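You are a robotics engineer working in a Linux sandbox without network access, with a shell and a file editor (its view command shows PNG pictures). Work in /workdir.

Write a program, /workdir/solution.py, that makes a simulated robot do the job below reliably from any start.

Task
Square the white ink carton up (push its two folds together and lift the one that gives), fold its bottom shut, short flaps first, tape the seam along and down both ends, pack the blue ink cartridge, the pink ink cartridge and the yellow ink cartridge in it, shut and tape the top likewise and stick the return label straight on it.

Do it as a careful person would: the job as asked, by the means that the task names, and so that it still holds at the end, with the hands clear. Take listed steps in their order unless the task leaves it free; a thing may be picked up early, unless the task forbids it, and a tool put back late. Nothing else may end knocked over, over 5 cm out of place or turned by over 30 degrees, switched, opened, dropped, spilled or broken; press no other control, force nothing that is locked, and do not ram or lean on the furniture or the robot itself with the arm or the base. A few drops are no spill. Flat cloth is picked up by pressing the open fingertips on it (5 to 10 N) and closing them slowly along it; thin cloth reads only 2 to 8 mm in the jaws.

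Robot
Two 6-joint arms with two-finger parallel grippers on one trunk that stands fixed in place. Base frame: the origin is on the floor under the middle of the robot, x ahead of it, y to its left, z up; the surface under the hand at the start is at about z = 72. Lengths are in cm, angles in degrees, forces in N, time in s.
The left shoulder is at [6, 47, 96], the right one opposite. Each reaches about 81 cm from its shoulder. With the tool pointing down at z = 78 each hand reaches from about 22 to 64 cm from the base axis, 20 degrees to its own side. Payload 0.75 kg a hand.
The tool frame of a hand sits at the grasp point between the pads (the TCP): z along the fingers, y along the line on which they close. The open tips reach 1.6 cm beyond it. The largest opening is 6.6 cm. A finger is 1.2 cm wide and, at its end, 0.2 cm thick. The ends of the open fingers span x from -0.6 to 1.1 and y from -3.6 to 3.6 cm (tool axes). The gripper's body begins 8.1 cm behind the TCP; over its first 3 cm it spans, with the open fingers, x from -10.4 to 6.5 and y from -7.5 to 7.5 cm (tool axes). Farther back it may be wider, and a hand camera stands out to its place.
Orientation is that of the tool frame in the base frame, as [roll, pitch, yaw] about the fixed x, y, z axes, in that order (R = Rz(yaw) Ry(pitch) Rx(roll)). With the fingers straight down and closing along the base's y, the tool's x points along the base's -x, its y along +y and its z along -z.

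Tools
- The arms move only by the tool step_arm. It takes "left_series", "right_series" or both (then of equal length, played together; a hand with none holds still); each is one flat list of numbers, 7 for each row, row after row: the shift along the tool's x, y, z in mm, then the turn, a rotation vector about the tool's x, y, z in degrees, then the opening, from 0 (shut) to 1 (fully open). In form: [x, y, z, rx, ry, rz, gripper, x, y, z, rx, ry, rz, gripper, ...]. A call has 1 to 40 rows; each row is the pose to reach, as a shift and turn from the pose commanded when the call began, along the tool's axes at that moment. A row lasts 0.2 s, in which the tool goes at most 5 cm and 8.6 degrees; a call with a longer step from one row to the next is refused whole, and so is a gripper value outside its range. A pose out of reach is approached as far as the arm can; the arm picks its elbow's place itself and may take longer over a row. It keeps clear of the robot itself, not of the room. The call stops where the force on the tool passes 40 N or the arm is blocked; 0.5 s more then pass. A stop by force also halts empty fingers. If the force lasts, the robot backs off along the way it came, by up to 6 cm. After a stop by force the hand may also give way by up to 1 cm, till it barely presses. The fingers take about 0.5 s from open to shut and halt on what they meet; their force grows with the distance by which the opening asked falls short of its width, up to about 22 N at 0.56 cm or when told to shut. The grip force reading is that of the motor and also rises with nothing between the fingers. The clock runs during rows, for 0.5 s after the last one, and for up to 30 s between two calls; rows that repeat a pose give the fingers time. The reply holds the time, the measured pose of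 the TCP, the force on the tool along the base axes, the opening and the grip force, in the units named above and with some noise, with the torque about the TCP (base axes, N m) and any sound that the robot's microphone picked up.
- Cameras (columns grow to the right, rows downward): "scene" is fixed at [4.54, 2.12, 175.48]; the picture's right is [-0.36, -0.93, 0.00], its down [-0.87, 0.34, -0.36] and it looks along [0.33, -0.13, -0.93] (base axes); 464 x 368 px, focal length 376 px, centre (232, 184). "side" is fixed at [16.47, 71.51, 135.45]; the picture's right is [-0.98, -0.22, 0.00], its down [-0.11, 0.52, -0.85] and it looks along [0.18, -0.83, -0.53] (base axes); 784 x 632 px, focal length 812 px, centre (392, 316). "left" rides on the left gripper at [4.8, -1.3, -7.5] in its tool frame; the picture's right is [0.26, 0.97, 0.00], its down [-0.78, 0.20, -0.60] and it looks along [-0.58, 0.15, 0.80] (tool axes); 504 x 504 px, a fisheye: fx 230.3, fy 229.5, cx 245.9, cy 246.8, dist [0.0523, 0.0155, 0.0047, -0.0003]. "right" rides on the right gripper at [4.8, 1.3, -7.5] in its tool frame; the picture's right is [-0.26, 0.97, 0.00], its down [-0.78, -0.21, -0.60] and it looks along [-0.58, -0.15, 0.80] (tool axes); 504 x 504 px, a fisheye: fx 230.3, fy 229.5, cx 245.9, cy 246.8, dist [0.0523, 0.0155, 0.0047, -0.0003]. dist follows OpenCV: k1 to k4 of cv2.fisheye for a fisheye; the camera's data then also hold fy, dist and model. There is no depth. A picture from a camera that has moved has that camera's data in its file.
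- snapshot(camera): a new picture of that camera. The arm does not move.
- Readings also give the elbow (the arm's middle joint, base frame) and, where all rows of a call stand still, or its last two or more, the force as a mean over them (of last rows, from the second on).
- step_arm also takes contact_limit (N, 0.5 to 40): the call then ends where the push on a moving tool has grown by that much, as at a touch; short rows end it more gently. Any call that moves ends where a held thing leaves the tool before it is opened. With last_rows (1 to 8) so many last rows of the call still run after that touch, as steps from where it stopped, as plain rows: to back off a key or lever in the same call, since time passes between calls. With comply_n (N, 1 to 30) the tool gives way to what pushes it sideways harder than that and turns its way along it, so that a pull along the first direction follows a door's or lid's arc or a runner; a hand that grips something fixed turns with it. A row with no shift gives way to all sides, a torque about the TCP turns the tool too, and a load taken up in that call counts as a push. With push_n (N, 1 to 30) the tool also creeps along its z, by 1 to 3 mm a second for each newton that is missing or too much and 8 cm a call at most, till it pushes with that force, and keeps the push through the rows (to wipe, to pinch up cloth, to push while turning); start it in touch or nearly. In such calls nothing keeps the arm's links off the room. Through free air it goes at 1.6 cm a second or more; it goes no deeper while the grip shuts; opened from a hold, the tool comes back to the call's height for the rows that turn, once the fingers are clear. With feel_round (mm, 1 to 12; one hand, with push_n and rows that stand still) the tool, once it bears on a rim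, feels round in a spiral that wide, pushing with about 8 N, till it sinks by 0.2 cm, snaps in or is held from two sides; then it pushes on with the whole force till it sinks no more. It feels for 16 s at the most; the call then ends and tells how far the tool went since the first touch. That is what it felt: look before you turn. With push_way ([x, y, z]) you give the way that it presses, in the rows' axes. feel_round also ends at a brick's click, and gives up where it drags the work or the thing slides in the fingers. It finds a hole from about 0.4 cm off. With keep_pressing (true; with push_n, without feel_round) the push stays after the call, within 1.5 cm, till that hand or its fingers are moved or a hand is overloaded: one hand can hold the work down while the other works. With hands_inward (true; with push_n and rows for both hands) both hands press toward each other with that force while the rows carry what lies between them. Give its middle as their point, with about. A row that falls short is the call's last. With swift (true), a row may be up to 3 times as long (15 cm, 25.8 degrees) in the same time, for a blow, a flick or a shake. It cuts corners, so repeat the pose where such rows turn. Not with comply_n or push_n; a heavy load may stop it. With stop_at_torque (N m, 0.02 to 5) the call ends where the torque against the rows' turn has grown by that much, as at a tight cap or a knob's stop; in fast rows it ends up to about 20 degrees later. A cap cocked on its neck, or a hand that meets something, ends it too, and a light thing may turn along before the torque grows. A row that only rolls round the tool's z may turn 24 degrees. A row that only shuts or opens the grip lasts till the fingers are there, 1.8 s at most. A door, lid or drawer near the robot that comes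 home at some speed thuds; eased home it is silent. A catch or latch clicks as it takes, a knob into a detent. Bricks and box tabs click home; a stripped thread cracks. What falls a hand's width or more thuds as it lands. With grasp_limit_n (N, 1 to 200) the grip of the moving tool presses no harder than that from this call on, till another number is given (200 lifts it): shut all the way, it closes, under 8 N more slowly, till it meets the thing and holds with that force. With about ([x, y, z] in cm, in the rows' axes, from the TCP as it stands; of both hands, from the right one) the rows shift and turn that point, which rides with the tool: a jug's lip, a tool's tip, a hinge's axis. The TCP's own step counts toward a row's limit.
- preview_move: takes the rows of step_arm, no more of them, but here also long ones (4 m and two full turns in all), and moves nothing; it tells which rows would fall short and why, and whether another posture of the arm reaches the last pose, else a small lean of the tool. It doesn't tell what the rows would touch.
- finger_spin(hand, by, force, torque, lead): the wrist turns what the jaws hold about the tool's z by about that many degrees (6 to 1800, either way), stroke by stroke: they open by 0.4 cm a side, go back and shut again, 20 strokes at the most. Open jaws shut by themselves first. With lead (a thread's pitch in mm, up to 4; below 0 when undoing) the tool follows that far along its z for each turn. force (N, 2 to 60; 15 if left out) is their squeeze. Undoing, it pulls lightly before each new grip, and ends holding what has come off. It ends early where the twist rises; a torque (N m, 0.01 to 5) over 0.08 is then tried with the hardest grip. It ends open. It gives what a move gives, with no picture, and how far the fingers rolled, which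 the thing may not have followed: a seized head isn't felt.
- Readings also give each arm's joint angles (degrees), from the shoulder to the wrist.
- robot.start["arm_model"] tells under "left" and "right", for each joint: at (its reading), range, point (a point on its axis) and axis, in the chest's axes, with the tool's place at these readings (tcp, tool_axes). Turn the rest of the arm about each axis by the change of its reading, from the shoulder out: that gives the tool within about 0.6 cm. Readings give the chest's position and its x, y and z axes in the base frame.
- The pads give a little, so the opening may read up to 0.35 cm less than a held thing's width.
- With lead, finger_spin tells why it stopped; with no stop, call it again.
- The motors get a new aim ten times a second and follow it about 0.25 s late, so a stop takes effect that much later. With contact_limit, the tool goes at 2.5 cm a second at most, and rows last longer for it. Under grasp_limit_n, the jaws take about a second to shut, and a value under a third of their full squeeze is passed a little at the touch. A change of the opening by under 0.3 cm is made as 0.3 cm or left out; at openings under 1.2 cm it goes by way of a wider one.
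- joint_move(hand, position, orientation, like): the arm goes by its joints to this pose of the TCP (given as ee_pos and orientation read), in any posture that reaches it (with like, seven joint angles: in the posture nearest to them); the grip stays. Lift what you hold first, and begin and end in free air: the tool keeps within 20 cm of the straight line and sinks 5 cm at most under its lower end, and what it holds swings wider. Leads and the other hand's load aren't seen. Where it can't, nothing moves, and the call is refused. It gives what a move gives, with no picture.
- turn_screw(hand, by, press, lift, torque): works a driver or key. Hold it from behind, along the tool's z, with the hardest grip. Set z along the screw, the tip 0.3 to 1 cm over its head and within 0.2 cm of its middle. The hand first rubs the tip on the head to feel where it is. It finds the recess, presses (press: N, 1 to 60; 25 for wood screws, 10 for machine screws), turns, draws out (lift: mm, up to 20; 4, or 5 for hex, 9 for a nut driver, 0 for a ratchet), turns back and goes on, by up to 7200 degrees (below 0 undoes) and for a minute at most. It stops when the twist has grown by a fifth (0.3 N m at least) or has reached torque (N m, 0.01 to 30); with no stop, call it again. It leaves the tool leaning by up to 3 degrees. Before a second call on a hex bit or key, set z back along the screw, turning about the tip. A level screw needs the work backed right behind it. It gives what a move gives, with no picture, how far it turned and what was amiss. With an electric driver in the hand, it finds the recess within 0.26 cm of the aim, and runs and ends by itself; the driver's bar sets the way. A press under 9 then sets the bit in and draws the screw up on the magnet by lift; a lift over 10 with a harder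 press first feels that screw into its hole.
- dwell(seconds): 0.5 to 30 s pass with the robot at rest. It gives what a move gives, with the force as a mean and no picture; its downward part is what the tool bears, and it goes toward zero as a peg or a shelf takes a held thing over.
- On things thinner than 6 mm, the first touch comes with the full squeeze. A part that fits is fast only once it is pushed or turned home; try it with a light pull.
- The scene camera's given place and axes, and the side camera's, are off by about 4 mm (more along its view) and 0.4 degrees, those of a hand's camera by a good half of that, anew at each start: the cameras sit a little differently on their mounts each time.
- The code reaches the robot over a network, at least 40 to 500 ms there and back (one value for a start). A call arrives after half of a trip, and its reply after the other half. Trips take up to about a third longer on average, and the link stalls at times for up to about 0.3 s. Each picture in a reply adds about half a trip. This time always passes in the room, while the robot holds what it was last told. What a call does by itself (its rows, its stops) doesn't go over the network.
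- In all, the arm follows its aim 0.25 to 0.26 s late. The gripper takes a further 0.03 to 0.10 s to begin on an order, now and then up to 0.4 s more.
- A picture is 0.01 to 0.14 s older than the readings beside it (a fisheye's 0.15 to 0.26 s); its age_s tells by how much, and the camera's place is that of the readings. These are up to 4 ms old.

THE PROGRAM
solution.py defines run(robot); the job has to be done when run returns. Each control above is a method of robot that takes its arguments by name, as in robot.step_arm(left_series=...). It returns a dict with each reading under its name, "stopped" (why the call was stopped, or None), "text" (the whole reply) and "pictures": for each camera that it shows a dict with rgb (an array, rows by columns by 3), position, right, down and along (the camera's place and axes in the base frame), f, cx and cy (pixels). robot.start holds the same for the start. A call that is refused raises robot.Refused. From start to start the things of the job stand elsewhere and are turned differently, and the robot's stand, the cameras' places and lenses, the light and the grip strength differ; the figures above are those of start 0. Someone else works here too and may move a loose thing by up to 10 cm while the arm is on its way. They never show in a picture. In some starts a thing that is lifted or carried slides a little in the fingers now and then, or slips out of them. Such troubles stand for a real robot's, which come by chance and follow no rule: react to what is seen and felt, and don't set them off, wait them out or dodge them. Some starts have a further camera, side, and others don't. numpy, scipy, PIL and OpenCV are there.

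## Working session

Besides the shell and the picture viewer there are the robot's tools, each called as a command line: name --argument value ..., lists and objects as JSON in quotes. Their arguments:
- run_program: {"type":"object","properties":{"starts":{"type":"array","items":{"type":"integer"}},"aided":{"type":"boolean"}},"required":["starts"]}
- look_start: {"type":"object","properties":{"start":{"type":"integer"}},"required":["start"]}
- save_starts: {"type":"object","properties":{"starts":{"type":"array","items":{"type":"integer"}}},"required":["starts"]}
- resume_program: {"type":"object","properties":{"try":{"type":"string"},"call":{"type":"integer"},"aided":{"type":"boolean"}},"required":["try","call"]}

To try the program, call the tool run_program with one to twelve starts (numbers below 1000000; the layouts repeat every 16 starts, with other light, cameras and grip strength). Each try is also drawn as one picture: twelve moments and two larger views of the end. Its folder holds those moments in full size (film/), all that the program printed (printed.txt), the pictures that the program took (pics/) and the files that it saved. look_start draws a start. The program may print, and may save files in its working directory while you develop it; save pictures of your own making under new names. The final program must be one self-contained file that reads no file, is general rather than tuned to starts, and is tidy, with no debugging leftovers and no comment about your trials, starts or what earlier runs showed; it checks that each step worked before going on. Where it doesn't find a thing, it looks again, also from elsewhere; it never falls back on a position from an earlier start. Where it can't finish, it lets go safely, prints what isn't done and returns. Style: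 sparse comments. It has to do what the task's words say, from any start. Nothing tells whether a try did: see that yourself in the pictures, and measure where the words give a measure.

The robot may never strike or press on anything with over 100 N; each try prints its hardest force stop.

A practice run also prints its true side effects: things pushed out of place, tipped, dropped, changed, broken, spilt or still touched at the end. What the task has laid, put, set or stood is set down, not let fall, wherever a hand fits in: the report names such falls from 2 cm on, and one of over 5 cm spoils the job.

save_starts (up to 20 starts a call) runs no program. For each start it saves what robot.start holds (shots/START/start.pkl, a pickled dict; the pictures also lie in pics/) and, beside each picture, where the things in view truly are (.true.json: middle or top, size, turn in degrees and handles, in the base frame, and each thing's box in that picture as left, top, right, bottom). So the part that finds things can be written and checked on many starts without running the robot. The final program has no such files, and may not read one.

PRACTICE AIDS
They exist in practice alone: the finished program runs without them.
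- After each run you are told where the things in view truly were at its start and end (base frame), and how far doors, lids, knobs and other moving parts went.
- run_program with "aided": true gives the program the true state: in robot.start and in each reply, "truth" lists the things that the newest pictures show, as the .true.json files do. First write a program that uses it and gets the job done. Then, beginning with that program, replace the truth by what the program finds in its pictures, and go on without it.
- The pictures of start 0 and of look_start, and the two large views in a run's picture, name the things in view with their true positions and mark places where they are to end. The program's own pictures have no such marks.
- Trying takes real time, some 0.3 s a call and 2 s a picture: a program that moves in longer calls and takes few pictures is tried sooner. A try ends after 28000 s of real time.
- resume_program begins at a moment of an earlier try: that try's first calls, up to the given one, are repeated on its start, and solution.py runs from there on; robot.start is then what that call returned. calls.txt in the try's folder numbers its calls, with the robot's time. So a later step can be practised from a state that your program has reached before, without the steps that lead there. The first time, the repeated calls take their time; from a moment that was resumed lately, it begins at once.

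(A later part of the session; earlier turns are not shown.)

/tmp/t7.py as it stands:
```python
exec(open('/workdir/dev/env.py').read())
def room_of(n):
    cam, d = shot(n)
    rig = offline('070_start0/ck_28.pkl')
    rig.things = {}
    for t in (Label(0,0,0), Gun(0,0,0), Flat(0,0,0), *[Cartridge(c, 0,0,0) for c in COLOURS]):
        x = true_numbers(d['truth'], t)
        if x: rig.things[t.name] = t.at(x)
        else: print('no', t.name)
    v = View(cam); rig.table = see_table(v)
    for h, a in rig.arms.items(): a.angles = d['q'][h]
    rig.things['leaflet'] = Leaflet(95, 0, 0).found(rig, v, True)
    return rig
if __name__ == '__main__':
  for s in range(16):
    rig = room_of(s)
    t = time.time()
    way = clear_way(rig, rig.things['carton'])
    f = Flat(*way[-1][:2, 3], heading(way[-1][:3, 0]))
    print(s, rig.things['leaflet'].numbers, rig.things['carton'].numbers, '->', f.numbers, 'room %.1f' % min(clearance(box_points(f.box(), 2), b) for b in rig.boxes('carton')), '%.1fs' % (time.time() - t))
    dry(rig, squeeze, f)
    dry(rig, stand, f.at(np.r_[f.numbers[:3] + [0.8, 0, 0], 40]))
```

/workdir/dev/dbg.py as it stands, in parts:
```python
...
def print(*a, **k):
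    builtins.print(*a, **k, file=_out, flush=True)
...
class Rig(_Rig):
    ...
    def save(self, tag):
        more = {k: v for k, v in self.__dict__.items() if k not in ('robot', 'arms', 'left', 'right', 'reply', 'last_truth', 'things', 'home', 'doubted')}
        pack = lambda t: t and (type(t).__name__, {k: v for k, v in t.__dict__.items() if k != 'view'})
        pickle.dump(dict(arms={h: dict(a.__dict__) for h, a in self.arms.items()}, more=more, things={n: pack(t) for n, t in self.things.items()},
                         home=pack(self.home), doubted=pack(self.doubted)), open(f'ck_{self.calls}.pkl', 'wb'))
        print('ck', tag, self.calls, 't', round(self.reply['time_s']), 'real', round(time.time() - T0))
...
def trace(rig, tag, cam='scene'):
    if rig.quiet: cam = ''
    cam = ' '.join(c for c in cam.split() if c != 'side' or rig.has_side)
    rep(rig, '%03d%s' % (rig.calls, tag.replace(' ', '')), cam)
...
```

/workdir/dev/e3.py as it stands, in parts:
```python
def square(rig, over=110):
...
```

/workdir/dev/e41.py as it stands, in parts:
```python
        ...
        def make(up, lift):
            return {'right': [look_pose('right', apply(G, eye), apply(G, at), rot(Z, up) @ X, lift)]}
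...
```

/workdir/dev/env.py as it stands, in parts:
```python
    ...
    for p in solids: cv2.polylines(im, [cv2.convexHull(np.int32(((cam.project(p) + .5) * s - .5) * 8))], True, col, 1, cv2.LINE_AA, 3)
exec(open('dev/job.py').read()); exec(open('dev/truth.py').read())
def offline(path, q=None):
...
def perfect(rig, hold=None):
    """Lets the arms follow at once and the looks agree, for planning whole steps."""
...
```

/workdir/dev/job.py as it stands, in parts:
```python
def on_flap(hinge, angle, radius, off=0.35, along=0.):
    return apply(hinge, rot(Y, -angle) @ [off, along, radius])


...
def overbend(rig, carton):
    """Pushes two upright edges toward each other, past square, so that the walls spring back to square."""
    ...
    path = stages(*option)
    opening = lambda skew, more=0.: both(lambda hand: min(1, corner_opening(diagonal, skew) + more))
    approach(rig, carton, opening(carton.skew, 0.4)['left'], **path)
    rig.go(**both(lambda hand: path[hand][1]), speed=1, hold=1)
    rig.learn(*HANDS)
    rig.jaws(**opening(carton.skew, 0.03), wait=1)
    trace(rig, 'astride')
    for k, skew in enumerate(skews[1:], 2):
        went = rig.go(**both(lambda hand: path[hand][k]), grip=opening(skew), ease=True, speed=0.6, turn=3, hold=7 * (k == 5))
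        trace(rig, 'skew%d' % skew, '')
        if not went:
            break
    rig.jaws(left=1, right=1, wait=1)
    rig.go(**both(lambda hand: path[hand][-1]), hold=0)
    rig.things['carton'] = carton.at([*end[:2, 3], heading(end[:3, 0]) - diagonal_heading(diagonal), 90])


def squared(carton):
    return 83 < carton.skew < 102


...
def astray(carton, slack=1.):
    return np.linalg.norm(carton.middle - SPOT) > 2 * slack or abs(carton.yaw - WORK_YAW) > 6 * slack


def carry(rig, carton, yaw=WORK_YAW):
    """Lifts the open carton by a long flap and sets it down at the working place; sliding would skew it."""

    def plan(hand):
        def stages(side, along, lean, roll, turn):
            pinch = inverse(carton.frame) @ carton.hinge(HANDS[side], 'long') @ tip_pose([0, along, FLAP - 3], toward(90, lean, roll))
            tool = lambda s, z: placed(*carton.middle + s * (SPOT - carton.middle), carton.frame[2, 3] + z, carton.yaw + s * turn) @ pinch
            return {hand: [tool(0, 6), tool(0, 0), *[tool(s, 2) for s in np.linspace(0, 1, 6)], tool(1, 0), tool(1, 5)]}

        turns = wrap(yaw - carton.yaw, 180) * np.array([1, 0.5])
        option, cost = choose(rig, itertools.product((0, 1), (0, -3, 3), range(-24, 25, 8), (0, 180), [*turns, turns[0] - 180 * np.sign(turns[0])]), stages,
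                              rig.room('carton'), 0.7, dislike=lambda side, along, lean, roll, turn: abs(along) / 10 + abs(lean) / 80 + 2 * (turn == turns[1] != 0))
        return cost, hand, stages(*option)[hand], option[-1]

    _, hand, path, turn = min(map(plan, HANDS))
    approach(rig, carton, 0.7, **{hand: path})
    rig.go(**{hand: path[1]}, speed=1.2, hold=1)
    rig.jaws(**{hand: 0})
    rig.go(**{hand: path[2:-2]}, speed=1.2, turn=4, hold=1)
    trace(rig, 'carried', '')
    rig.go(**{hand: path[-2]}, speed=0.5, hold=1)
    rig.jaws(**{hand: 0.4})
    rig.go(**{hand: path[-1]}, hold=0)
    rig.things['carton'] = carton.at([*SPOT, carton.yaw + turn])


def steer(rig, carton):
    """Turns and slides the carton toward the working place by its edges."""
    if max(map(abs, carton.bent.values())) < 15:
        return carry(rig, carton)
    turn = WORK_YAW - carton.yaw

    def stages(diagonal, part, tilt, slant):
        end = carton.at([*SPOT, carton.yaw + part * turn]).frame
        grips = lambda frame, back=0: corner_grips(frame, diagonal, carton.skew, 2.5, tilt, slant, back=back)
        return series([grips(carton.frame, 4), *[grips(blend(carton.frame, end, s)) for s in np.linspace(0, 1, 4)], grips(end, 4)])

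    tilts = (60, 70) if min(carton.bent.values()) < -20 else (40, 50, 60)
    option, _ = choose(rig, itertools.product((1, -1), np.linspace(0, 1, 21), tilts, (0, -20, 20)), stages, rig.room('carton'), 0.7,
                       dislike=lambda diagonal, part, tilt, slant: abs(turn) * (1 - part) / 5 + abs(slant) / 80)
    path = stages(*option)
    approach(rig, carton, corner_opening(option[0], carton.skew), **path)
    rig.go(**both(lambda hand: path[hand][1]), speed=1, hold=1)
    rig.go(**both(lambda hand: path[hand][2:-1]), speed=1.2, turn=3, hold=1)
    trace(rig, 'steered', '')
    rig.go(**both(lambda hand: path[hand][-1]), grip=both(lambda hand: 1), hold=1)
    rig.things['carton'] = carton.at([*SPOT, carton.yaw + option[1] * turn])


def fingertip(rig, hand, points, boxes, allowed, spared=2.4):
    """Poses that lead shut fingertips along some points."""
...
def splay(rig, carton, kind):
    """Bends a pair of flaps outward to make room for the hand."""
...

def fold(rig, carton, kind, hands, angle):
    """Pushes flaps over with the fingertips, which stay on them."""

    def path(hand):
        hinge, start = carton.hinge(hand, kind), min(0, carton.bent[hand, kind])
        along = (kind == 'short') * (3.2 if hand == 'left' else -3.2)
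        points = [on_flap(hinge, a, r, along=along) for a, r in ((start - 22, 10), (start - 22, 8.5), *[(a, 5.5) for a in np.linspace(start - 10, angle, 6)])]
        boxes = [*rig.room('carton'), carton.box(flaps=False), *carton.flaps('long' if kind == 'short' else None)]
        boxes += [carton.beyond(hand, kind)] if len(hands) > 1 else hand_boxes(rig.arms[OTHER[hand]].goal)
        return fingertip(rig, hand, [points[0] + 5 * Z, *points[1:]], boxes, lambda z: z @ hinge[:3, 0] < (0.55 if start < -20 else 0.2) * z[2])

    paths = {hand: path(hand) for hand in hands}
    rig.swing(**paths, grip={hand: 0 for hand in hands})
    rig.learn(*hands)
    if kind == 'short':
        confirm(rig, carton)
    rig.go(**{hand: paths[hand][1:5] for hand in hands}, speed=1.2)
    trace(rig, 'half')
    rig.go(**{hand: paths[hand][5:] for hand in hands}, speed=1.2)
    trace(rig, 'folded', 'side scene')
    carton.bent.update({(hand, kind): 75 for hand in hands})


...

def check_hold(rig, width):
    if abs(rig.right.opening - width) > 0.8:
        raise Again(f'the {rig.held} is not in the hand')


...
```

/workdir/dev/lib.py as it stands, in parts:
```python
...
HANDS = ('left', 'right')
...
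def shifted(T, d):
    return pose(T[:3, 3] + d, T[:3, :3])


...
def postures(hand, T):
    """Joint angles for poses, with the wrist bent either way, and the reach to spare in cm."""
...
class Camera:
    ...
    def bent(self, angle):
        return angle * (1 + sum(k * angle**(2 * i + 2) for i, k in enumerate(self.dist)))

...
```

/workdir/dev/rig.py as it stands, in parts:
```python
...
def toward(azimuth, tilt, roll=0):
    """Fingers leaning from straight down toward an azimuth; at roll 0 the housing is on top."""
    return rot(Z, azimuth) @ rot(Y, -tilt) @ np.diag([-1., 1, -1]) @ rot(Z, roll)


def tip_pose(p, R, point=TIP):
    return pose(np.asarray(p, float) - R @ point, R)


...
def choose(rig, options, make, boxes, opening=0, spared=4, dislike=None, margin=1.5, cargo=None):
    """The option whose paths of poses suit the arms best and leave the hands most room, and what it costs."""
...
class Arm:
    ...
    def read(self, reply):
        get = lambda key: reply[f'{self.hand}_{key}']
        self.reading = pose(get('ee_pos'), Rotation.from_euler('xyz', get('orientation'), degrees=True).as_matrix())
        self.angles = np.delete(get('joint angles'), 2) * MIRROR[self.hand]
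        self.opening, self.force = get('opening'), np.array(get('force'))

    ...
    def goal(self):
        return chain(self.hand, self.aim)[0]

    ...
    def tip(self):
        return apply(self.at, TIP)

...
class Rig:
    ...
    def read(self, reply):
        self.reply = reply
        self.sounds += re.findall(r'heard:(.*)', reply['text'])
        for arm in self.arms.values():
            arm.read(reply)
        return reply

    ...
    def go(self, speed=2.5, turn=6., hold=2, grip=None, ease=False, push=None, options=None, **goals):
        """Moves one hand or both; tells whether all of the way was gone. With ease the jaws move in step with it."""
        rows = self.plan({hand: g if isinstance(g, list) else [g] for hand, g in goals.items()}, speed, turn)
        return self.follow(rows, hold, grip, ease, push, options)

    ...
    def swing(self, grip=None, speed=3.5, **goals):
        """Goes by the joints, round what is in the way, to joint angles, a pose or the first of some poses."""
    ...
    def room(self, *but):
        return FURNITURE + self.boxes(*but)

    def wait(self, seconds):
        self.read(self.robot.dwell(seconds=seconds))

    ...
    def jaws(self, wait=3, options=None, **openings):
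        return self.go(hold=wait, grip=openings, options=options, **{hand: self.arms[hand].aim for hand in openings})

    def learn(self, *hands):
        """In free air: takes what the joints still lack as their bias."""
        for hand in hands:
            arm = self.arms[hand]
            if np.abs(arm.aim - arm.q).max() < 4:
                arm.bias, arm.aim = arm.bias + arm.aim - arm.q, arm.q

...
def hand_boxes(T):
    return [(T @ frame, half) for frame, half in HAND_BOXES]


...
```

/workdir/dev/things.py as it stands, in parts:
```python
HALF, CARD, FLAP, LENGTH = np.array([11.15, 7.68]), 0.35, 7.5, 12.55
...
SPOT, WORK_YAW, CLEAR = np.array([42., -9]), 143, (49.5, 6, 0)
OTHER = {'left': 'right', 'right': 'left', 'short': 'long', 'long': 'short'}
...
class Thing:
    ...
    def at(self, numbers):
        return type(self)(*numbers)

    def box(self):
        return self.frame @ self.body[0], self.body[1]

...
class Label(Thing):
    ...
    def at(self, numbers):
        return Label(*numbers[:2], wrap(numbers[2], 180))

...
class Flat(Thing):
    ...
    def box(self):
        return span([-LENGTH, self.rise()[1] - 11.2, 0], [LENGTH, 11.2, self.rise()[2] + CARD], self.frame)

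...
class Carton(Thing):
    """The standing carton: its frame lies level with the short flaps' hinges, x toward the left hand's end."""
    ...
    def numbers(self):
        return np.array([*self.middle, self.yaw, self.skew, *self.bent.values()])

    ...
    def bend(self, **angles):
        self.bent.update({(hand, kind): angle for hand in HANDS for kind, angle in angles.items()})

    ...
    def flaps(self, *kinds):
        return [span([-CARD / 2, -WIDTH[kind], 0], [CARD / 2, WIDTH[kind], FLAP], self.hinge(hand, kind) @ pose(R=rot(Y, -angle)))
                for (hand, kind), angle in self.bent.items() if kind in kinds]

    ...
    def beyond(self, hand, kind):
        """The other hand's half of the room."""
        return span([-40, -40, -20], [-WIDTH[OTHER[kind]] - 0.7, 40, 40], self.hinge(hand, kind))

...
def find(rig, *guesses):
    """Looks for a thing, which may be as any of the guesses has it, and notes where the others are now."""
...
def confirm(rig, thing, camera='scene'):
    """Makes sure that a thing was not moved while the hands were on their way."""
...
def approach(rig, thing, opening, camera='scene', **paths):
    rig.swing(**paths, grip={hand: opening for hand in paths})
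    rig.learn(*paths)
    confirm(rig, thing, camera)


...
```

```bash
cd /workdir; for r in $(grep -l "unpinned" runs/*/out.txt | head -20); do echo "== $r"; grep -E "half|folded|creased|sprung|pressed|unpinned|shut" $r | sed -E 's/lag [^ ]+ //g' | cut -c1-170 | tail -12; done | head -60
```

```text
== runs/058_start11/out.txt
12half l 30.1,0.5,87.6 F -2,4,-0 | r 47.9,-12.0,87.6 F 5,0,-0 |  C=[43.2, 0.6, 77.2]/-35/90 bb=90 bt=-39 ft=-35 lb=90 lt=5 LW=87 rb=90 rt=13
13folded l 34.4,-2.6,81.8 F 1,0,2 | r 43.8,-8.8,81.6 F 3,1,2 |  C=[43.2, 0.6, 77.2]/-35/90 bb=90 bt=-39 fb=90 ft=-35 lb=90 lt=93 LW=87 rb=90 rt=97
14creased l 30.4,0.8,78.9 F 1,-0,0 | r 43.6,-8.7,81.6 F -0,0,2 |  C=[42.9, 1.0, 77.2]/-36/90 bb=90 bt=-39 fb=90 ft=-35 lb=90 lt=155 LW=87 rb=90 rt=97
15sprung l 30.3,0.4,92.0 F 2,-1,-1 | r 43.6,-8.7,81.6 F -1,1,1 |  C=[42.9, 1.0, 77.2]/-36/90 bb=90 bt=-39 fb=90 ft=-35 lb=90 lt=93 LW=87 rb=90 rt=97
checkpoint creased call 429
16half l 43.8,0.8,87.8 F 0,3,-2 | r 43.6,-8.7,81.6 F -2,1,2 |  C=[42.5, 0.7, 77.2]/-34/90 bb=90 bt=-39 fb=90 ft=-1 lb=90 lt=93 LW=87 rb=90 rt=97
17folded l 40.9,-4.0,84.2 F -6,11,7 | r 43.7,-8.8,81.6 F -1,-2,2 |  C=[42.5, 0.6, 77.2]/-34/90 bb=90 bt=-39 fb=90 ft=72 lb=90 lt=93 LW=87 rb=90 rt=97
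18unpinned l 40.7,-4.2,83.4 F 2,-1,7 | r 43.4,-8.9,91.3 F 2,1,-0 |  C=[42.5, 0.6, 77.2]/-34/90 bb=90 bt=-39 fb=90 ft=82 lb=90 lt=93 LW=87 rb=90 rt=89
19half l 40.7,-4.1,83.1 F 2,-0,6 | r 34.4,-11.7,88.0 F -3,-2,-1 |  C=[42.6, 0.7, 77.2]/-34/90 bb=90 bt=12 fb=90 ft=86 lb=90 lt=93 LW=87 rb=90 rt=89
20folded l 40.7,-4.0,83.0 F -0,1,6 | r 37.9,-7.1,82.8 F -1,-1,3 |  C=[42.6, 0.8, 77.2]/-34/90 bb=90 bt=88 fb=90 ft=88 lt=93 LW=87 rb=90 rt=90
21shut l 41.1,-2.8,94.7 F 5,-4,1 | r 36.8,-8.5,94.6 F 1,1,-1 |  C=[42.6, 0.8, 77.2]/-34/90 bb=90 bt=51 fb=90 ft=52 lb=90 lt=93 LW=87 rb=90 rt=89
checkpoint shut call 448
== runs/075_start9/out.txt
123half l 35.0,-4.5,94.1 F -4,8,-2 | r 47.1,-16.3,94.3 F 2,-1,-0 |  C=[33.4, -15.9, 84.6]/-17/90 bb=-4 fb=-5 lb=11 LW=49 rb=9
125folded l 37.0,-6.6,89.1 F -5,8,-2 | r 45.4,-14.2,89.0 F 3,0,2 |  C=[34.1, -12.0, 84.7]/-9/90 bb=-3 fb=-3 ft=-2 lb=4 LW=19 rb=4
132creased l 35.0,-1.2,86.6 F -1,1,-2 | r 45.2,-14.2,88.9 F 1,-1,-0 |  C=[34.3, -14.8, 85.0]/4/93 fb=-2 lb=4 LW=35 rb=2
137sprung l 35.2,-1.5,100.3 F 1,-1,0 | r 45.1,-14.1,88.9 F -0,-1,1 |  C=[34.3, -14.8, 85.0]/4/93 fb=-2 ft=-1 lb=4 LW=35 rb=2
ck creased 138 t 345 real 380
140half l 46.4,-6.0,94.9 F 2,-1,1 | r 45.1,-14.1,88.8 F -0,-1,-0 |  C=[32.1, -12.5, 84.7]/-8/90 fb=-2 ft=-1 lb=4 LW=30 rb=2
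142folded l 44.7,-8.3,90.1 F 0,2,-1 | r 45.1,-14.2,88.8 F 0,-1,0 |  C=[31.7, -12.0, 84.7]/-9/90 bb=-1 fb=-2 ft=-1 lb=3 LW=17 rb=2
145pressed l 44.5,-8.1,89.5 F 2,1,1 | r 45.1,-14.2,88.8 F -0,-1,0 |  C=[31.8, -12.2, 84.7]/-8/90 bb=-1 fb=-2 ft=-1 lb=3 LW=18 rb=2
147unpinned l 44.4,-8.2,89.3 F -3,3,1 | r 45.0,-14.3,98.4 F 2,0,0 |  C=[32.7, -20.8, 84.6]/-15/90 bb=-1 fb=-1 lb=4 LW=48 rb=3
150half l 44.3,-8.2,89.1 F -1,2,1 | r 37.9,-12.6,94.8 F 1,0,-1 |  bb=-1 bt=2 ft=-1 lb=3 LW=49 rb=3
152folded l 44.3,-8.2,89.0 F -2,1,0 | r 40.0,-9.6,93.1 F -7,-3,24 |  C=[33.5, -19.6, 84.6]/-16/90 bb=-1 bt=6 lb=3 LW=53 rb=3 rt=-1
156shut l 45.4,-7.3,102.1 F 2,-4,1 | r 39.0,-11.3,102.0 F 1,1,0 |  bb=-1 bt=1 ft=-1 lb=3 LW=53 rb=3
== runs/077_start0/out.txt
114half l 33.8,-7.6,94.2 F -2,-0,1 | r 48.2,-17.7,94.9 F 7,-3,7 |  C=[38.3, -15.8, 84.6]/-37/90 bb=-1 bt=1 fb=-1 lb=30 LW=85 rb=30
116folded l 36.1,-9.4,90.3 F -5,6,8 | r 46.4,-15.7,91.8 F 2,-2,22 |  C=[38.3, -15.8, 84.6]/-37/90 bb=-2 bt=2 fb=-19 lb=83 LW=86 rb=68
123creased l 34.4,-3.5,86.3 F 2,-3,0 | r 46.4,-15.7,91.7 F 3,-3,17 |  C=[38.6, -15.4, 84.6]/-37/90 bb=-1 fb=-23 ft=-3 lb=163 LW=89 rb=69
128sprung l 34.7,-3.6,99.3 F -3,6,-3 | r 46.3,-15.7,91.6 F 1,-2,18 |  C=[38.7, -15.3, 84.6]/-37/90 bb=-1 bt=1 fb=-24 ft=-5 lb=99 LW=92 rb=69
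ck creased 129 t 326 real 543
131half l 47.7,-4.2,95.2 F 1,8,0 | r 46.3,-15.8,91.6 F -1,-6,21 |  C=[38.4, -15.6, 84.6]/-35/88 bb=14 bt=1 fb=-21 ft=-6 lb=99 LW=92 rb=68
133folded l 45.5,-7.0,90.5 F -2,7,-2 | r 46.4,-15.9,91.7 F 0,-5,19 |  C=[35.8, -19.8, 84.2]/-27/87 bb=2 bt=-1 fb=10 ft=18 lb=99 LW=88 rb=64
136pressed l 45.3,-6.8,89.8 F -1,10,3 | r 46.4,-15.9,91.7 F 0,-4,19 |  C=[35.7, -19.9, 84.2]/-27/87 bb=2 bt=-1 fb=10 ft=18 lb=99 LW=88 rb=64
138unpinned l 44.4,-7.4,89.4 F -2,4,1 | r 45.4,-15.9,98.6 F -1,0,-1 |  C=[34.5, -21.0, 84.6]/-19/90 bb=1 bt=-1 fb=2 ft=7 lb=99 LW=87 rb=40
141half l 44.3,-7.4,89.2 F -1,3,1 | r 40.4,-13.7,94.7 F 2,-0,0 |  C=[34.6, -21.2, 84.6]/-19/90 bb=1 fb=3 ft=6 lb=99 LW=87 rb=40
143folded l 46.0,-6.1,89.1 F 2,-3,1 | r 43.1,-11.9,95.1 F -0,-1,2 |  C=[36.5, -20.5, 84.6]/-13/90 bb=1 bt=1 fb=5 ft=2 lb=99 LW=87 rb=40
147shut l 46.8,-5.6,103.3 F 6,-6,4 | r 41.2,-12.6,101.9 F -0,-0,-2 |  C=[36.4, -20.2, 84.6]/-13/90 bb=1 bt=2 fb=2 ft=1 lb=99 LW=87 rb=40
== runs/077_start2/out.txt
152half l 33.4,-7.5,94.3 F -4,3,1 | r 48.3,-18.1,94.6 F 2,-6,0 |  C=[37.0, -14.9, 84.6]/-36/90 fb=-1 ft=1 lb=37 LW=84 rb=20
154folded l 36.3,-8.9,88.8 F -1,2,-1 | r 45.4,-15.7,88.6 F -1,-1,-1 |  C=[32.9, -10.7, 84.6]/-39/90 bt=1 fb=-1 ft=-2 lb=43 LW=86 rb=7
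161creased l 33.9,-3.1,86.0 F -4,6,-1 | r 45.4,-15.7,88.7 F -0,0,-0 |  C=[28.5, -7.0, 84.6]/-41/90 bt=1 fb=-1 ft=-1 lb=58 LW=87 rb=7
166sprung l 34.5,-3.5,98.6 F 5,-7,2 | r 45.4,-15.6,88.7 F 1,-1,0 |  C=[28.5, -7.0, 84.6]/-41/90 bt=1 fb=-1 ft=-1 lb=58 LW=87 rb=7
ck creased 167 t 416 real 678
169half l 45.9,-5.5,94.3 F 7,-6,2 | r 45.4,-15.6,88.8 F 1,0,-1 |  bb=1 fb=-1 lb=58 LW=87 rb=7
171folded l 45.4,-7.7,94.1 F 3,5,21 | r 45.4,-15.6,88.8 F 1,-0,-0 |  C=[22.3, -7.6, 84.6]/-64/90 bb=3 bt=-1 fb=-1 ft=3 lb=58 LW=89 rb=7
174pressed l 45.3,-7.8,94.1 F 9,-1,32 | r 45.4,-15.6,88.8 F 0,-0,0 |  C=[22.2, -7.6, 84.6]/-64/90 bb=3 bt=-1 fb=-1 ft=3 lb=58 LW=89 rb=7
176unpinned l 45.3,-7.7,94.1 F 9,-1,32 | r 45.4,-15.6,98.6 F 2,1,0 |  C=[22.2, -7.6, 84.6]/-64/90 bb=3 bt=-1 fb=-1 ft=3 lb=58 LW=89 rb=7
179half l 45.4,-7.7,94.0 F 8,0,32 | r 39.8,-13.9,94.6 F -0,2,-1 |  C=[22.2, -7.6, 84.6]/-64/90 bb=3 bt=-1 fb=-1 ft=3 lb=58 LW=90 rb=7
181folded l 45.4,-7.7,94.0 F 7,0,31 | r 41.7,-11.6,89.6 F 1,0,-0 |  C=[22.2, -7.6, 84.6]/-64/90 bb=3 bt=-1 fb=-1 ft=3 lb=58 LW=90 rb=7
185shut l 44.8,-6.7,102.3 F -6,7,-3 | r 40.7,-12.7,102.0 F -3,-1,-2 |  C=[22.4, -7.6, 84.6]/-64/90 bb=2 bt=-1 fb=-1 ft=2 lb=58 LW=91 rb=7
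== runs/077_start5/out.txt
214half l 33.8,-6.5,94.3 F -2,5,-2 | r 46.3,-17.2,94.1 F -3,-1,-1 |  C=[36.0, -14.4, 84.6]/-38/90 bt=6 lb=66 LW=87 rb=28 rt=1
216folded l 36.0,-8.2,88.7 F -2,4,-2 | r 44.3,-15.4,89.2 F 2,1,6 |  C=[32.5, -10.4, 84.6]/-39/90 bt=7 ft=-1 lb=66 LW=87 rb=27 rt=1
223creased l 32.7,-3.4,85.9 F 1,-2,1 | r 44.3,-15.5,89.2 F 0,0,0 |  C=[31.5, -9.7, 84.6]/-41/90 bt=6 lb=120 LW=87 rb=27 rt=1
228sprung l 32.9,-3.5,98.8 F -2,1,-1 | r 44.2,-15.6,89.1 F 0,1,-0 |  C=[30.8, -9.1, 84.6]/-41/90 bt=6 lb=69 LW=87 rb=27 rt=1
ck creased 229 t 583 real 940
231half l 45.1,-5.6,94.4 F 5,-5,2 | r 44.1,-15.6,88.9 F 2,3,1 |  C=[27.0, -10.8, 84.6]/-50/90 bb=2 bt=5 lb=69 LW=87 rb=27 rt=1
233folded l 43.8,-7.9,92.6 F 4,-2,16 | r 44.1,-15.6,88.9 F 1,0,0 |  C=[24.3, -12.2, 84.6]/-57/90 bb=2 bt=3 ft=2 lb=69 LW=87 rb=27 rt=1
```

```bash
cd /workdir; cp dev/job.py dev/job_077.py; python3 - <<'EOF'
s = open('dev/job.py').read()
a, b = s.index('def fold(rig'), s.index('def check_hold')
new = '''def pinch(rig, carton, kind, hands):
    """Holds the empty carton by upright flaps, lest it slide; held at both ends it is square."""

    def path(hand):
        def stages(along, lean, roll):
            return {hand: [carton.hinge(hand, kind) @ tip_pose([0, along, FLAP + z], toward(90, lean, roll)) for z in (2.5, -3)]}

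        option, _ = choose(rig, itertools.product((0, -2, 2), range(-32, 33, 8), (0, 180)), stages,
                           [*rig.room('carton'), *carton.flaps(OTHER[kind]), carton.beyond(hand, kind)], 0.8,
                           dislike=lambda along, lean, roll: abs(along) / 10 + abs(lean) / 80)
        return stages(*option)[hand]

    paths = {hand: path(hand) for hand in hands}
    approach(rig, carton, 0.8, **paths)
    rig.go(**{hand: paths[hand][1] for hand in hands}, speed=1.2, hold=1)
    rig.jaws(**{hand: 0 for hand in hands})
    trace(rig, 'pinched')


def let_go(rig, hand):
    rig.jaws(**{hand: 0.5}, wait=2)
    rig.go(**{hand: shifted(rig.arms[hand].goal, 5 * Z)}, hold=0)


def fold(rig, carton, kind, hands, angle):
    """Pushes flaps over with the fingertips, which stay on them."""

    def path(hand):
        hinge, start = carton.hinge(hand, kind), min(0, carton.bent[hand, kind])
        along = (len(hands) - 1) * (3.2 if hand == 'left' else -3.2)
        arc = zip(np.linspace(start - 10, angle, 6), np.linspace(6, 5, 6))
        points = [on_flap(hinge, a, r, along=along) for a, r in ((start - 30, 11), (start - 25, 8), *arc)]
        boxes = [*rig.room('carton'), carton.box(flaps=False), *carton.flaps('long' if kind == 'short' else None)]
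        boxes += [carton.beyond(hand, kind)] if len(hands) > 1 else hand_boxes(rig.arms[OTHER[hand]].goal)
        return fingertip(rig, hand, points, boxes, lambda z: z @ hinge[:3, 0] < (0.55 if start < -20 else 0.2) * z[2])

    paths = {hand: path(hand) for hand in hands}
    rig.swing(**paths, grip={hand: 0 for hand in hands})
    rig.learn(*hands)
    if len(hands) > 1:
        confirm(rig, carton)
    rig.go(**{hand: paths[hand][1:5] for hand in hands}, speed=1.2, hold=0)
    trace(rig, 'half', '')
    rig.go(**{hand: paths[hand][5:] for hand in hands}, speed=1.2)
    trace(rig, 'folded', 'side scene')
    carton.bent.update({(hand, kind): 50 for hand in hands})


def withdraw(rig, carton, kind, hands):
    """Lets folded flaps come up gently."""
    path = lambda hand: [tip_pose(on_flap(carton.hinge(hand, kind), a, r), rig.arms[hand].goal[:3, :3]) for a, r in ((60, 6), (35, 7.5), (20, 11))]
    rig.go(**{hand: path(hand) for hand in hands}, push={hand: 0 * Z for hand in hands}, speed=1.5, hold=0)


def crease(rig, carton, hand):
    """Pinches a folded short flap against its wall, so that it stays down; gives the hand's way out."""
    hinge = carton.hinge(hand, 'short')

    def stages(azimuth, tilt, along):
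        places = ((2.2, 9, 10), (2.2, -2.7, 0), (0.5, -2.7, 0), (1.1, -1, 0), (1.1, 9.5, 10))
        return {hand: [hinge @ tip_pose([-inside, along, z], toward(azimuth, tilt + more)) for inside, z, more in places]}

    options = itertools.product([side + turn for side in (90, -90) for turn in (-20, -10, 0, 10, 20)], (0, 8, 16), (-2, -1, 0, 1, 2))
    option, _ = choose(rig, options, stages, [*rig.room('carton'), *carton.flaps('long'), *hand_boxes(rig.arms[OTHER[hand]].goal)], 1,
                       dislike=lambda azimuth, tilt, along: abs(abs(azimuth) - 90) / 100 + abs(along) / 20)
    above, astride, shut, loose, clear = stages(*option)[hand]
    withdraw(rig, carton, 'short', [hand])
    rig.swing(**{hand: [above, astride, shut]}, grip={hand: 1})
    rig.learn(hand)
    rig.go(**{hand: astride}, speed=1.2, push={hand: -4 * Z}, hold=1)
    rig.go(**{hand: shut}, speed=0.3, grip={hand: 0.26}, ease=True)
    trace(rig, 'creased', 'side scene')
    rig.wait(5)
    rig.go(**{hand: loose}, speed=0.8, grip={hand: 0.45}, push={hand: 0 * Z}, hold=1)
    carton.bent[hand, 'short'] = 95
    return {hand: clear}


def shut_short(rig, carton):
    """Folds and creases the bottom's short flaps in turn, while the other hand backs the carton."""
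    if carton.bent['left', 'short'] < 20:
        pinch(rig, carton, 'short', HANDS)
        let_go(rig, 'left')
    fold(rig, carton, 'short', ['left'], 102)
    away = crease(rig, carton, 'left')
    let_go(rig, 'right')
    fold(rig, carton, 'short', ['right'], 102)
    rig.go(**away, **crease(rig, carton, 'right'), hold=0)
    trace(rig, 'sprung')


def shut(rig, carton):
    """Folds the long flaps. The cartridges bar creasing the top's right short flap, so it is held down till a long one traps it."""
    if carton.way == 'up':
        fold(rig, carton, 'short', HANDS, 104)
        rig.go(**crease(rig, carton, 'left'), hold=0)
        rig.save('creased')
    else:
        pinch(rig, carton, 'long', ['right'])
    fold(rig, carton, 'long', ['left'], 92)
    rig.go(left=rig.left.goal, push={'left': -8 * Z}, hold=1)
    trace(rig, 'pressed')
    if carton.way == 'down':
        rig.jaws(right=0.5, wait=2)
    rig.go(right=shifted(rig.right.goal, (99 - rig.right.tip[2]).clip(0, 10) * Z), hold=0)
    fold(rig, carton, 'long', ['right'], 95)
    rig.wait(6)
    withdraw(rig, carton, 'long', HANDS)
    carton.bend(short=88, long=52)
    trace(rig, 'shut', 'side scene')


def close(rig):
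    carton = find(rig, rig.things['carton'])
    if min(carton.bent.values()) > 35:
        return True
    creased = min(carton.bent[hand, 'short'] for hand in HANDS) > 80
    if carton.way == 'down' and max(carton.bent.values()) < 20 and not squared(carton):
        return overbend(rig, carton)
    if astray(carton, 1 if carton.way == 'down' and not creased else 2):
        return steer(rig, carton)
    rig.things['carton'] = carton = carton.at([*carton.numbers[:3], 90])
    return shut(rig, carton) if creased or carton.way == 'up' else shut_short(rig, carton)


'''
s = s[:a] + new + s[b:]
s = s.replace("return 83 < carton.skew < 102", "return 78 < carton.skew < 103")
s = s.replace("hold=7 * (k == 5))", "hold=18 * (k == 5))")
s = s.replace("    if max(map(abs, carton.bent.values())) < 15:\n        return carry", "    if max(abs(carton.bent[hand, 'long']) for hand in HANDS) < 15 and carton.way == 'down':\n        return carry")
open('dev/job.py', 'w').write(s)
EOF
cat > /tmp/t8.py <<'EOF'
exec(open('/tmp/t7.py').read().split("if __name__")[0])
LOUD = 1.5
for n in (0,):
  for x, y, yaw in ((42, -9, 143), (43, -10, 147), (41, -8, 139), (40, -7, 135)):
    rig = perfect(room_of(n))
    print('==', n, x, y, yaw)
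    c = rig.things['carton'] = Carton('down', x, y, yaw, 90)
    shut_short(rig, c)
    shut(rig, c)
    print(rig.rows)
EOF
python3 /tmp/t8.py 2>&1 | cut -c1-220
```

```text
== 0 42 -9 143
  choose pinch [  0  32 180] 0.8
  choose pinch [ 0 16  0] 0.4
  choose fingertip [320  24 270] 0.8
  choose crease [110   8   1] 2.2 | l strain 1.0 9@1 0.5 10@1 1.0
  choose fingertip [ 80  24 120] 1.4
  choose crease [90  8  2] 0.7
  choose pinch [  0   0 180] 0.9
  choose fingertip [280  48 270] 0.6
  choose fingertip [100  24 330] 0.2
427
== 0 43 -10 147
  choose pinch [ 0 32  0] 0.9
  choose pinch [ 0 16  0] 0.5
  choose fingertip [320  24 120] 1.1
  choose crease [100  16   0] 2.7 | l strain 0.8 9@1 0.2
  choose fingertip [80 36 90] 3.1 | r strain 0.1 9@7 0.6 11@7 -0.0
  choose crease [90  8  2] 0.9
  choose pinch [  0   0 180] 0.9
  choose fingertip [280  48 270] 0.6
  choose fingertip [120  24 330] 0.2
404
== 0 41 -8 139
  choose pinch [  0  32 180] 0.8
  choose pinch [ 0 16  0] 0.4
  choose fingertip [300  12 270] 0.6
  choose crease [100   8   2] 1.5 | l strain 0.8 10@1 1.0
  choose fingertip [100  24  90] 1.6 | r strain 0.3 9@7 1.0 11@7 0.4
  choose crease [90  8  2] 0.6
  choose pinch [  0   0 180] 0.9
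  choose fingertip [280  48   0] 0.7
  choose fingertip [100  36  90] 0.4
414
== 0 40 -7 135
  choose pinch [  0   8 180] 0.6
  choose pinch [0 8 0] 0.3
  choose fingertip [300  12 270] 0.3
  choose crease [90  8  2] 1.2
  choose fingertip [120  12 240] 1.4
  choose crease [90  8  2] 0.7
  choose pinch [  0   0 180] 0.8
  choose fingertip [280  48 180] 0.9
  choose fingertip [100  24   0] 0.2
459
```

```bash
cd /workdir; grep -n "def pinch\|def let_go\|def shut_short" dev/job.py; python3 - <<'EOF'
s = open('dev/job.py').read()
s = s.replace("along = (len(hands) - 1) * (3.2 if hand == 'left' else -3.2)", "along = (3.2 if hand == 'left' else -3.2) if len(hands) > 1 else 2.5 * ((hand, kind) == ('right', 'short'))")
s = s.replace("def carry(rig, carton, yaw=WORK_YAW):", "def carry(rig, carton, yaw=WORK_YAW - 3):")
open('dev/job.py', 'w').write(s)
EOF
cat > /tmp/t8.py <<'EOF'
exec(open('/tmp/t7.py').read().split("if __name__")[0])
LOUD = 1.5
for n in (0,):
  for x, y, yaw in ((42, -9, 140), (43, -10, 147)):
    rig = perfect(room_of(n))
    print('==', n, x, y, yaw)
    c = rig.things['carton'] = Carton('down', x, y, yaw, 90)
    shut_short(rig, c)
    shut(rig, c)
    print('top')
    c = rig.things['carton'] = Carton('up', x, y, yaw, 90, -45, -37, -45, -37)
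    shut(rig, c)
EOF
python3 /tmp/t8.py 2>&1 | cut -c1-220
```

```text
323:def pinch(rig, carton, kind, hands):
342:def let_go(rig, hand):
401:def shut_short(rig, carton):
== 0 42 -9 140
  choose pinch [  0  32 180] 0.9
  choose pinch [ 0 16  0] 0.4
  choose fingertip [320  24 270] 0.8
  choose crease [110   8   1] 2.4 | l strain 1.2 q [-59.  40.  36. -15.  76.  52.]..[-56.  50.  54.  -6.  90.  53.] spare 1.4 9@1 0.5 10@1 1.0
  choose fingertip [80 24 30] 2.5 | r strain 0.3 9@7 0.8 11@7 0.2
  choose crease [90  8  2] 0.6
  choose pinch [  0   0 180] 0.9
  choose fingertip [280  48 270] 0.6
  choose fingertip [100  24 330] 0.2
top
  choose fingertip [280  36 270] 2.2 | l strain 1.0 chest@0 0.6 9@7 0.4 10@7 1.1
  choose fingertip [100  36 120] 2.8 | r strain 0.4 9@7 0.1 11@6 0.5
  choose crease [110  16   1] 0.8
  choose fingertip [280  48 270] 0.8
  choose fingertip [80 36 90] 0.3
== 0 43 -10 147
  choose pinch [ 0 32  0] 0.9
  choose pinch [ 0 16  0] 0.5
  choose fingertip [320  24 120] 1.1
  choose crease [100  16   0] 2.7 | l strain 0.8 9@1 0.2
  choose fingertip [80 36 30] 3.1 | r strain 0.2 9@7 0.2 11@5 0.1
  choose crease [90  8  2] 0.9
  choose pinch [  0   0 180] 0.9
  choose fingertip [280  48 270] 0.6
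  choose fingertip [120  24 330] 0.2
top
  choose fingertip [280  48 270] 5.9 | l strain 1.2 q [ -66.   20.   83. -125.   13.  -18.]..[-56.  44. 120. -57.  21.  46.] spare 11.6 chest@0 0.1 9@7 -0.1 10@7 0.3
  choose fingertip [100  48  90] 5.5 | r strain 0.9 9@7 -0.1 11@7 -0.0
  choose crease [110  16   1] 1.0
  choose fingertip [280  48 270] 0.8
  choose fingertip [80 36 90] 0.3
```

```bash
cd /workdir; sed -n 110,169p dev/lib.py; cat > /tmp/t9.py <<'EOF'
exec(open('/tmp/t7.py').read().split("if __name__")[0])
rig = perfect(room_of(0))
c = rig.things['carton'] = Carton('down', 42, -9, 143, 90)
hinge = c.hinge('right', 'short')
arc = zip(np.linspace(-10, 102, 6), np.linspace(6, 5, 6))
points = [on_flap(hinge, a, r, along=0) for a, r in ((-30, 11), (-25, 8), *arc)]
print(np.array(points))
for o in ((140,12,90),(120,12,90),(100,12,90),(120,24,90),(100,24,90),(80,24,90)):
    P = np.array([tip_pose(p, toward(*o)) for p in points])
    Q, spare = postures('right', P)
    print(o, spare)
EOF
python3 /tmp/t9.py
```

```text
    axes = np.array([Z, R0 @ Y, R0 @ Y, R2 @ X, R3 @ Y, R5 @ X])
    return pose(wrist + R5 @ X * HAND, R5 @ TOOL_AT_ZERO), points, axes


def postures(hand, T):
    """Joint angles for poses, with the wrist bent either way, and the reach to spare in cm."""
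    w = T[..., :3, 3] - HAND * T[..., :3, 2] - SHOULDER[hand]
    waist, d = np.arctan2(w[..., 1], w[..., 0]), np.linalg.norm(w, axis=-1)
    rise, spare = np.arcsin(w[..., 2] / d), UPPER + FORE - d
    corner = lambda a, b: np.arccos(np.clip((a * a + d * d - b * b) / (2 * a * d), -1, 1))
    shoulder = math.pi / 2 - rise - corner(UPPER, FORE) - math.radians(CRANK)
    slope = corner(FORE, UPPER) - rise
    fore = Rotation.from_euler('ZY', np.column_stack([waist.ravel(), slope.ravel()])).as_matrix()
    M = fore.reshape(*d.shape, 3, 3).swapaxes(-1, -2) @ T[..., :3, :3] @ TOOL_AT_ZERO.T
    q = np.degrees(np.stack([waist, shoulder, slope + math.pi / 2 - shoulder, np.arctan2(M[..., 1, 0], -M[..., 2, 0]),
                             np.arccos(np.clip(M[..., 0, 0], -1, 1)), np.arctan2(M[..., 0, 1], M[..., 0, 2])], -1))
    return np.stack([q, wrap(q * [1, 1, 1, 1, -1, 1] + [0, 0, 0, 180, 0, 180])]), spare


def solve_joints(hand, T, near):
    return min(near + wrap(postures(hand, T)[0] - near), key=lambda q: np.abs(q - near).sum())


class Camera:
    def __init__(self, picture):
        self.rgb = picture.get('rgb')
        axes = np.column_stack([picture['right'], picture['down'], picture['along']])
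        self.T = pose(picture['position'], Rotation.from_matrix(axes).as_matrix())
        self.focal = np.array([picture['f'], picture.get('fy', picture['f'])])
        self.centre = np.array([picture['cx'], picture['cy']])
        self.dist = np.array(picture['dist']) if picture.get('model') == 'fisheye' else None

    def bent(self, angle):
        return angle * (1 + sum(k * angle**(2 * i + 2) for i, k in enumerate(self.dist)))

    def project(self, points):
        p = apply(inverse(self.T), points)
        if self.dist is None:
            return p[..., :2] / p[..., 2:] * self.focal + self.centre
        r = np.maximum(np.linalg.norm(p[..., :2], axis=-1, keepdims=True), 1e-9)
        return p[..., :2] / r * self.bent(np.arctan2(r, p[..., 2:])) * self.focal + self.centre

    def rays(self, pixels):
        u = (np.asarray(pixels, float) - self.centre) / self.focal
        r = np.maximum(np.linalg.norm(u, axis=-1, keepdims=True), 1e-9)
        if self.dist is None:
            angle = np.arctan(r)
        else:
            table = np.linspace(0, 1.7, 400)
            angle = np.interp(r, self.bent(table), table)
        return np.concatenate([u / r * np.sin(angle), np.cos(angle)], -1) @ self.T[:3, :3].T

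    def on_plane(self, pixels, point, normal=Z):
        d = self.rays(pixels)
        o = self.T[:3, 3]
        return o + d * (np.dot(np.asarray(point) - o, normal) / (d @ normal))[..., None]

    def sample(self, points, image=None):
        uv = self.project(points).astype(np.float32)
        return cv2.remap(self.rgb if image is None else image, uv[..., 0], uv[..., 1], cv2.INTER_LINEAR)
[[ 55.54 -19.2   98.75]
 [ 53.86 -17.94  96.5 ]
 [ 52.01 -16.54  95.25]
 [ 50.18 -15.17  95.14]
 [ 48.58 -13.96  94.2 ]
 [ 47.43 -13.09  92.62]
 [ 46.87 -12.67  90.68]
 [ 46.94 -12.72  88.7 ]]
(140, 12, 90) [-2.92 -1.22  0.12  0.99  1.97  2.91  3.69  4.18]
(120, 12, 90) [-1.55  0.17  1.54  2.42  3.41  4.38  5.17  5.67]
(100, 12, 90) [-0.11  1.63  3.    3.87  4.86  5.83  6.64  7.16]
(120, 24, 90) [-1.54  0.27  1.76  2.8   3.92  4.96  5.76  6.21]
(100, 24, 90) [1.29 3.14 4.64 5.67 6.79 7.84 8.66 9.14]
(80, 24, 90) [ 3.95  5.8   7.27  8.25  9.33 10.37 11.2  11.71]
```

```bash
cd /workdir; sed -i "s/ if len(hands) > 1 else 2.5 \* ((hand, kind) == ('right', 'short'))/ * (len(hands) - 1)/" dev/job.py; cat > /tmp/t8.py <<'EOF'
exec(open('/tmp/t7.py').read().split("if __name__")[0])
LOUD = 9
out = []
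def explain(rig, make, option, least, made, boxes, skin): out.append('%s %s %.1f' % (make.__qualname__[:3], ','.join('%d' % v for v in option), least))
for n in (0,):
  room = room_of(n)
  for x, y, yaw in ((39, -6, 130), (40, -5, 125), (40, -7, 135), (41, -4, 120), (38, -4, 125)):
    rig = perfect(room)
    print('==', n, x, y, yaw)
    c = rig.things['carton'] = Carton('down', x, y, yaw, 90)
    shut_short(rig, c)
    shut(rig, c)
    print(' | '.join(out)); out.clear()
    c = rig.things['carton'] = Carton('up', x, y, yaw, 90)
    splay(rig, c, 'long'); splay(rig, c, 'short')
    shut(rig, c)
    print(' | '.join(out)); out.clear()
EOF
python3 /tmp/t8.py 2>&1 | cut -c1-260
```

```text
== 0 39 -6 130
pin 0,0,180 0.5 | pin 0,8,0 0.3 | fin 300,12,270 0.2 | cre 90,8,2 1.0 | fin 120,12,120 0.8 | cre 90,8,2 0.6 | pin 0,0,180 0.8 | fin 260,48,270 0.8 | fin 60,24,300 0.2
fin 280,24,240 2.4 | fin 80,24,180 0.5 | fin 280,12,270 0.1 | fin 80,12,180 0.2 | fin 260,48,180 4.1 | fin 120,36,90 1.6 | cre 90,8,0 0.5 | fin 280,48,0 0.7 | fin 80,36,120 0.8
== 0 40 -5 125
pin 0,0,0 0.4 | pin 0,8,0 0.3 | fin 320,12,90 0.3 | cre 90,8,2 0.9 | fin 120,12,120 0.8 | cre 90,8,2 0.6 | pin 0,0,180 0.8 | fin 280,48,270 1.0 | fin 60,24,300 0.2
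fin 280,24,210 3.9 | fin 80,24,270 0.6 | fin 260,12,210 0.1 | fin 80,24,0 0.3 | fin 280,36,270 2.1 | fin 120,36,90 1.4 | cre -90,0,0 0.4 | fin 260,48,180 1.5 | fin 80,48,90 0.9
== 0 40 -7 135
pin 0,8,180 0.6 | pin 0,8,0 0.3 | fin 300,12,270 0.3 | cre 90,8,2 1.2 | fin 120,12,240 1.4 | cre 90,8,2 0.7 | pin 0,0,180 0.8 | fin 280,48,180 0.9 | fin 100,24,0 0.2
fin 280,24,240 1.7 | fin 80,24,180 0.4 | fin 280,12,270 0.1 | fin 60,12,150 0.2 | fin 260,48,180 4.1 | fin 120,36,270 1.9 | cre 90,16,0 0.6 | fin 280,48,0 0.7 | fin 80,36,180 0.5
== 0 41 -4 120
pin 0,0,180 0.4 | pin 0,8,0 0.3 | fin 300,12,270 0.3 | cre -90,8,-2 0.8 | fin 120,12,90 0.5 | cre 90,8,2 0.6 | pin 0,0,180 0.8 | fin 280,48,240 1.2 | fin 80,24,330 0.2
fin 280,24,210 8.5 | fin 40,24,270 0.8 | fin 240,12,180 0.1 | fin 60,24,0 0.2 | fin 260,36,270 1.5 | fin 120,36,90 1.4 | cre -90,0,0 0.4 | fin 280,60,180 1.7 | fin 80,48,180 1.1
== 0 38 -4 125
pin 0,0,0 0.3 | pin 0,8,0 0.3 | fin 320,12,90 0.3 | cre 90,8,2 0.7 | fin 140,12,90 0.6 | cre 90,8,2 0.6 | pin 0,0,180 0.8 | fin 260,48,270 0.7 | fin 60,24,300 0.2
fin 260,24,180 1.7 | fin 40,24,90 0.8 | fin 80,0,0 0.1 | fin 280,0,0 0.2 | fin 280,36,270 2.8 | fin 120,36,90 1.5 | cre -90,0,0 0.3 | fin 260,48,270 1.1 | fin 80,48,120 1.4
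```

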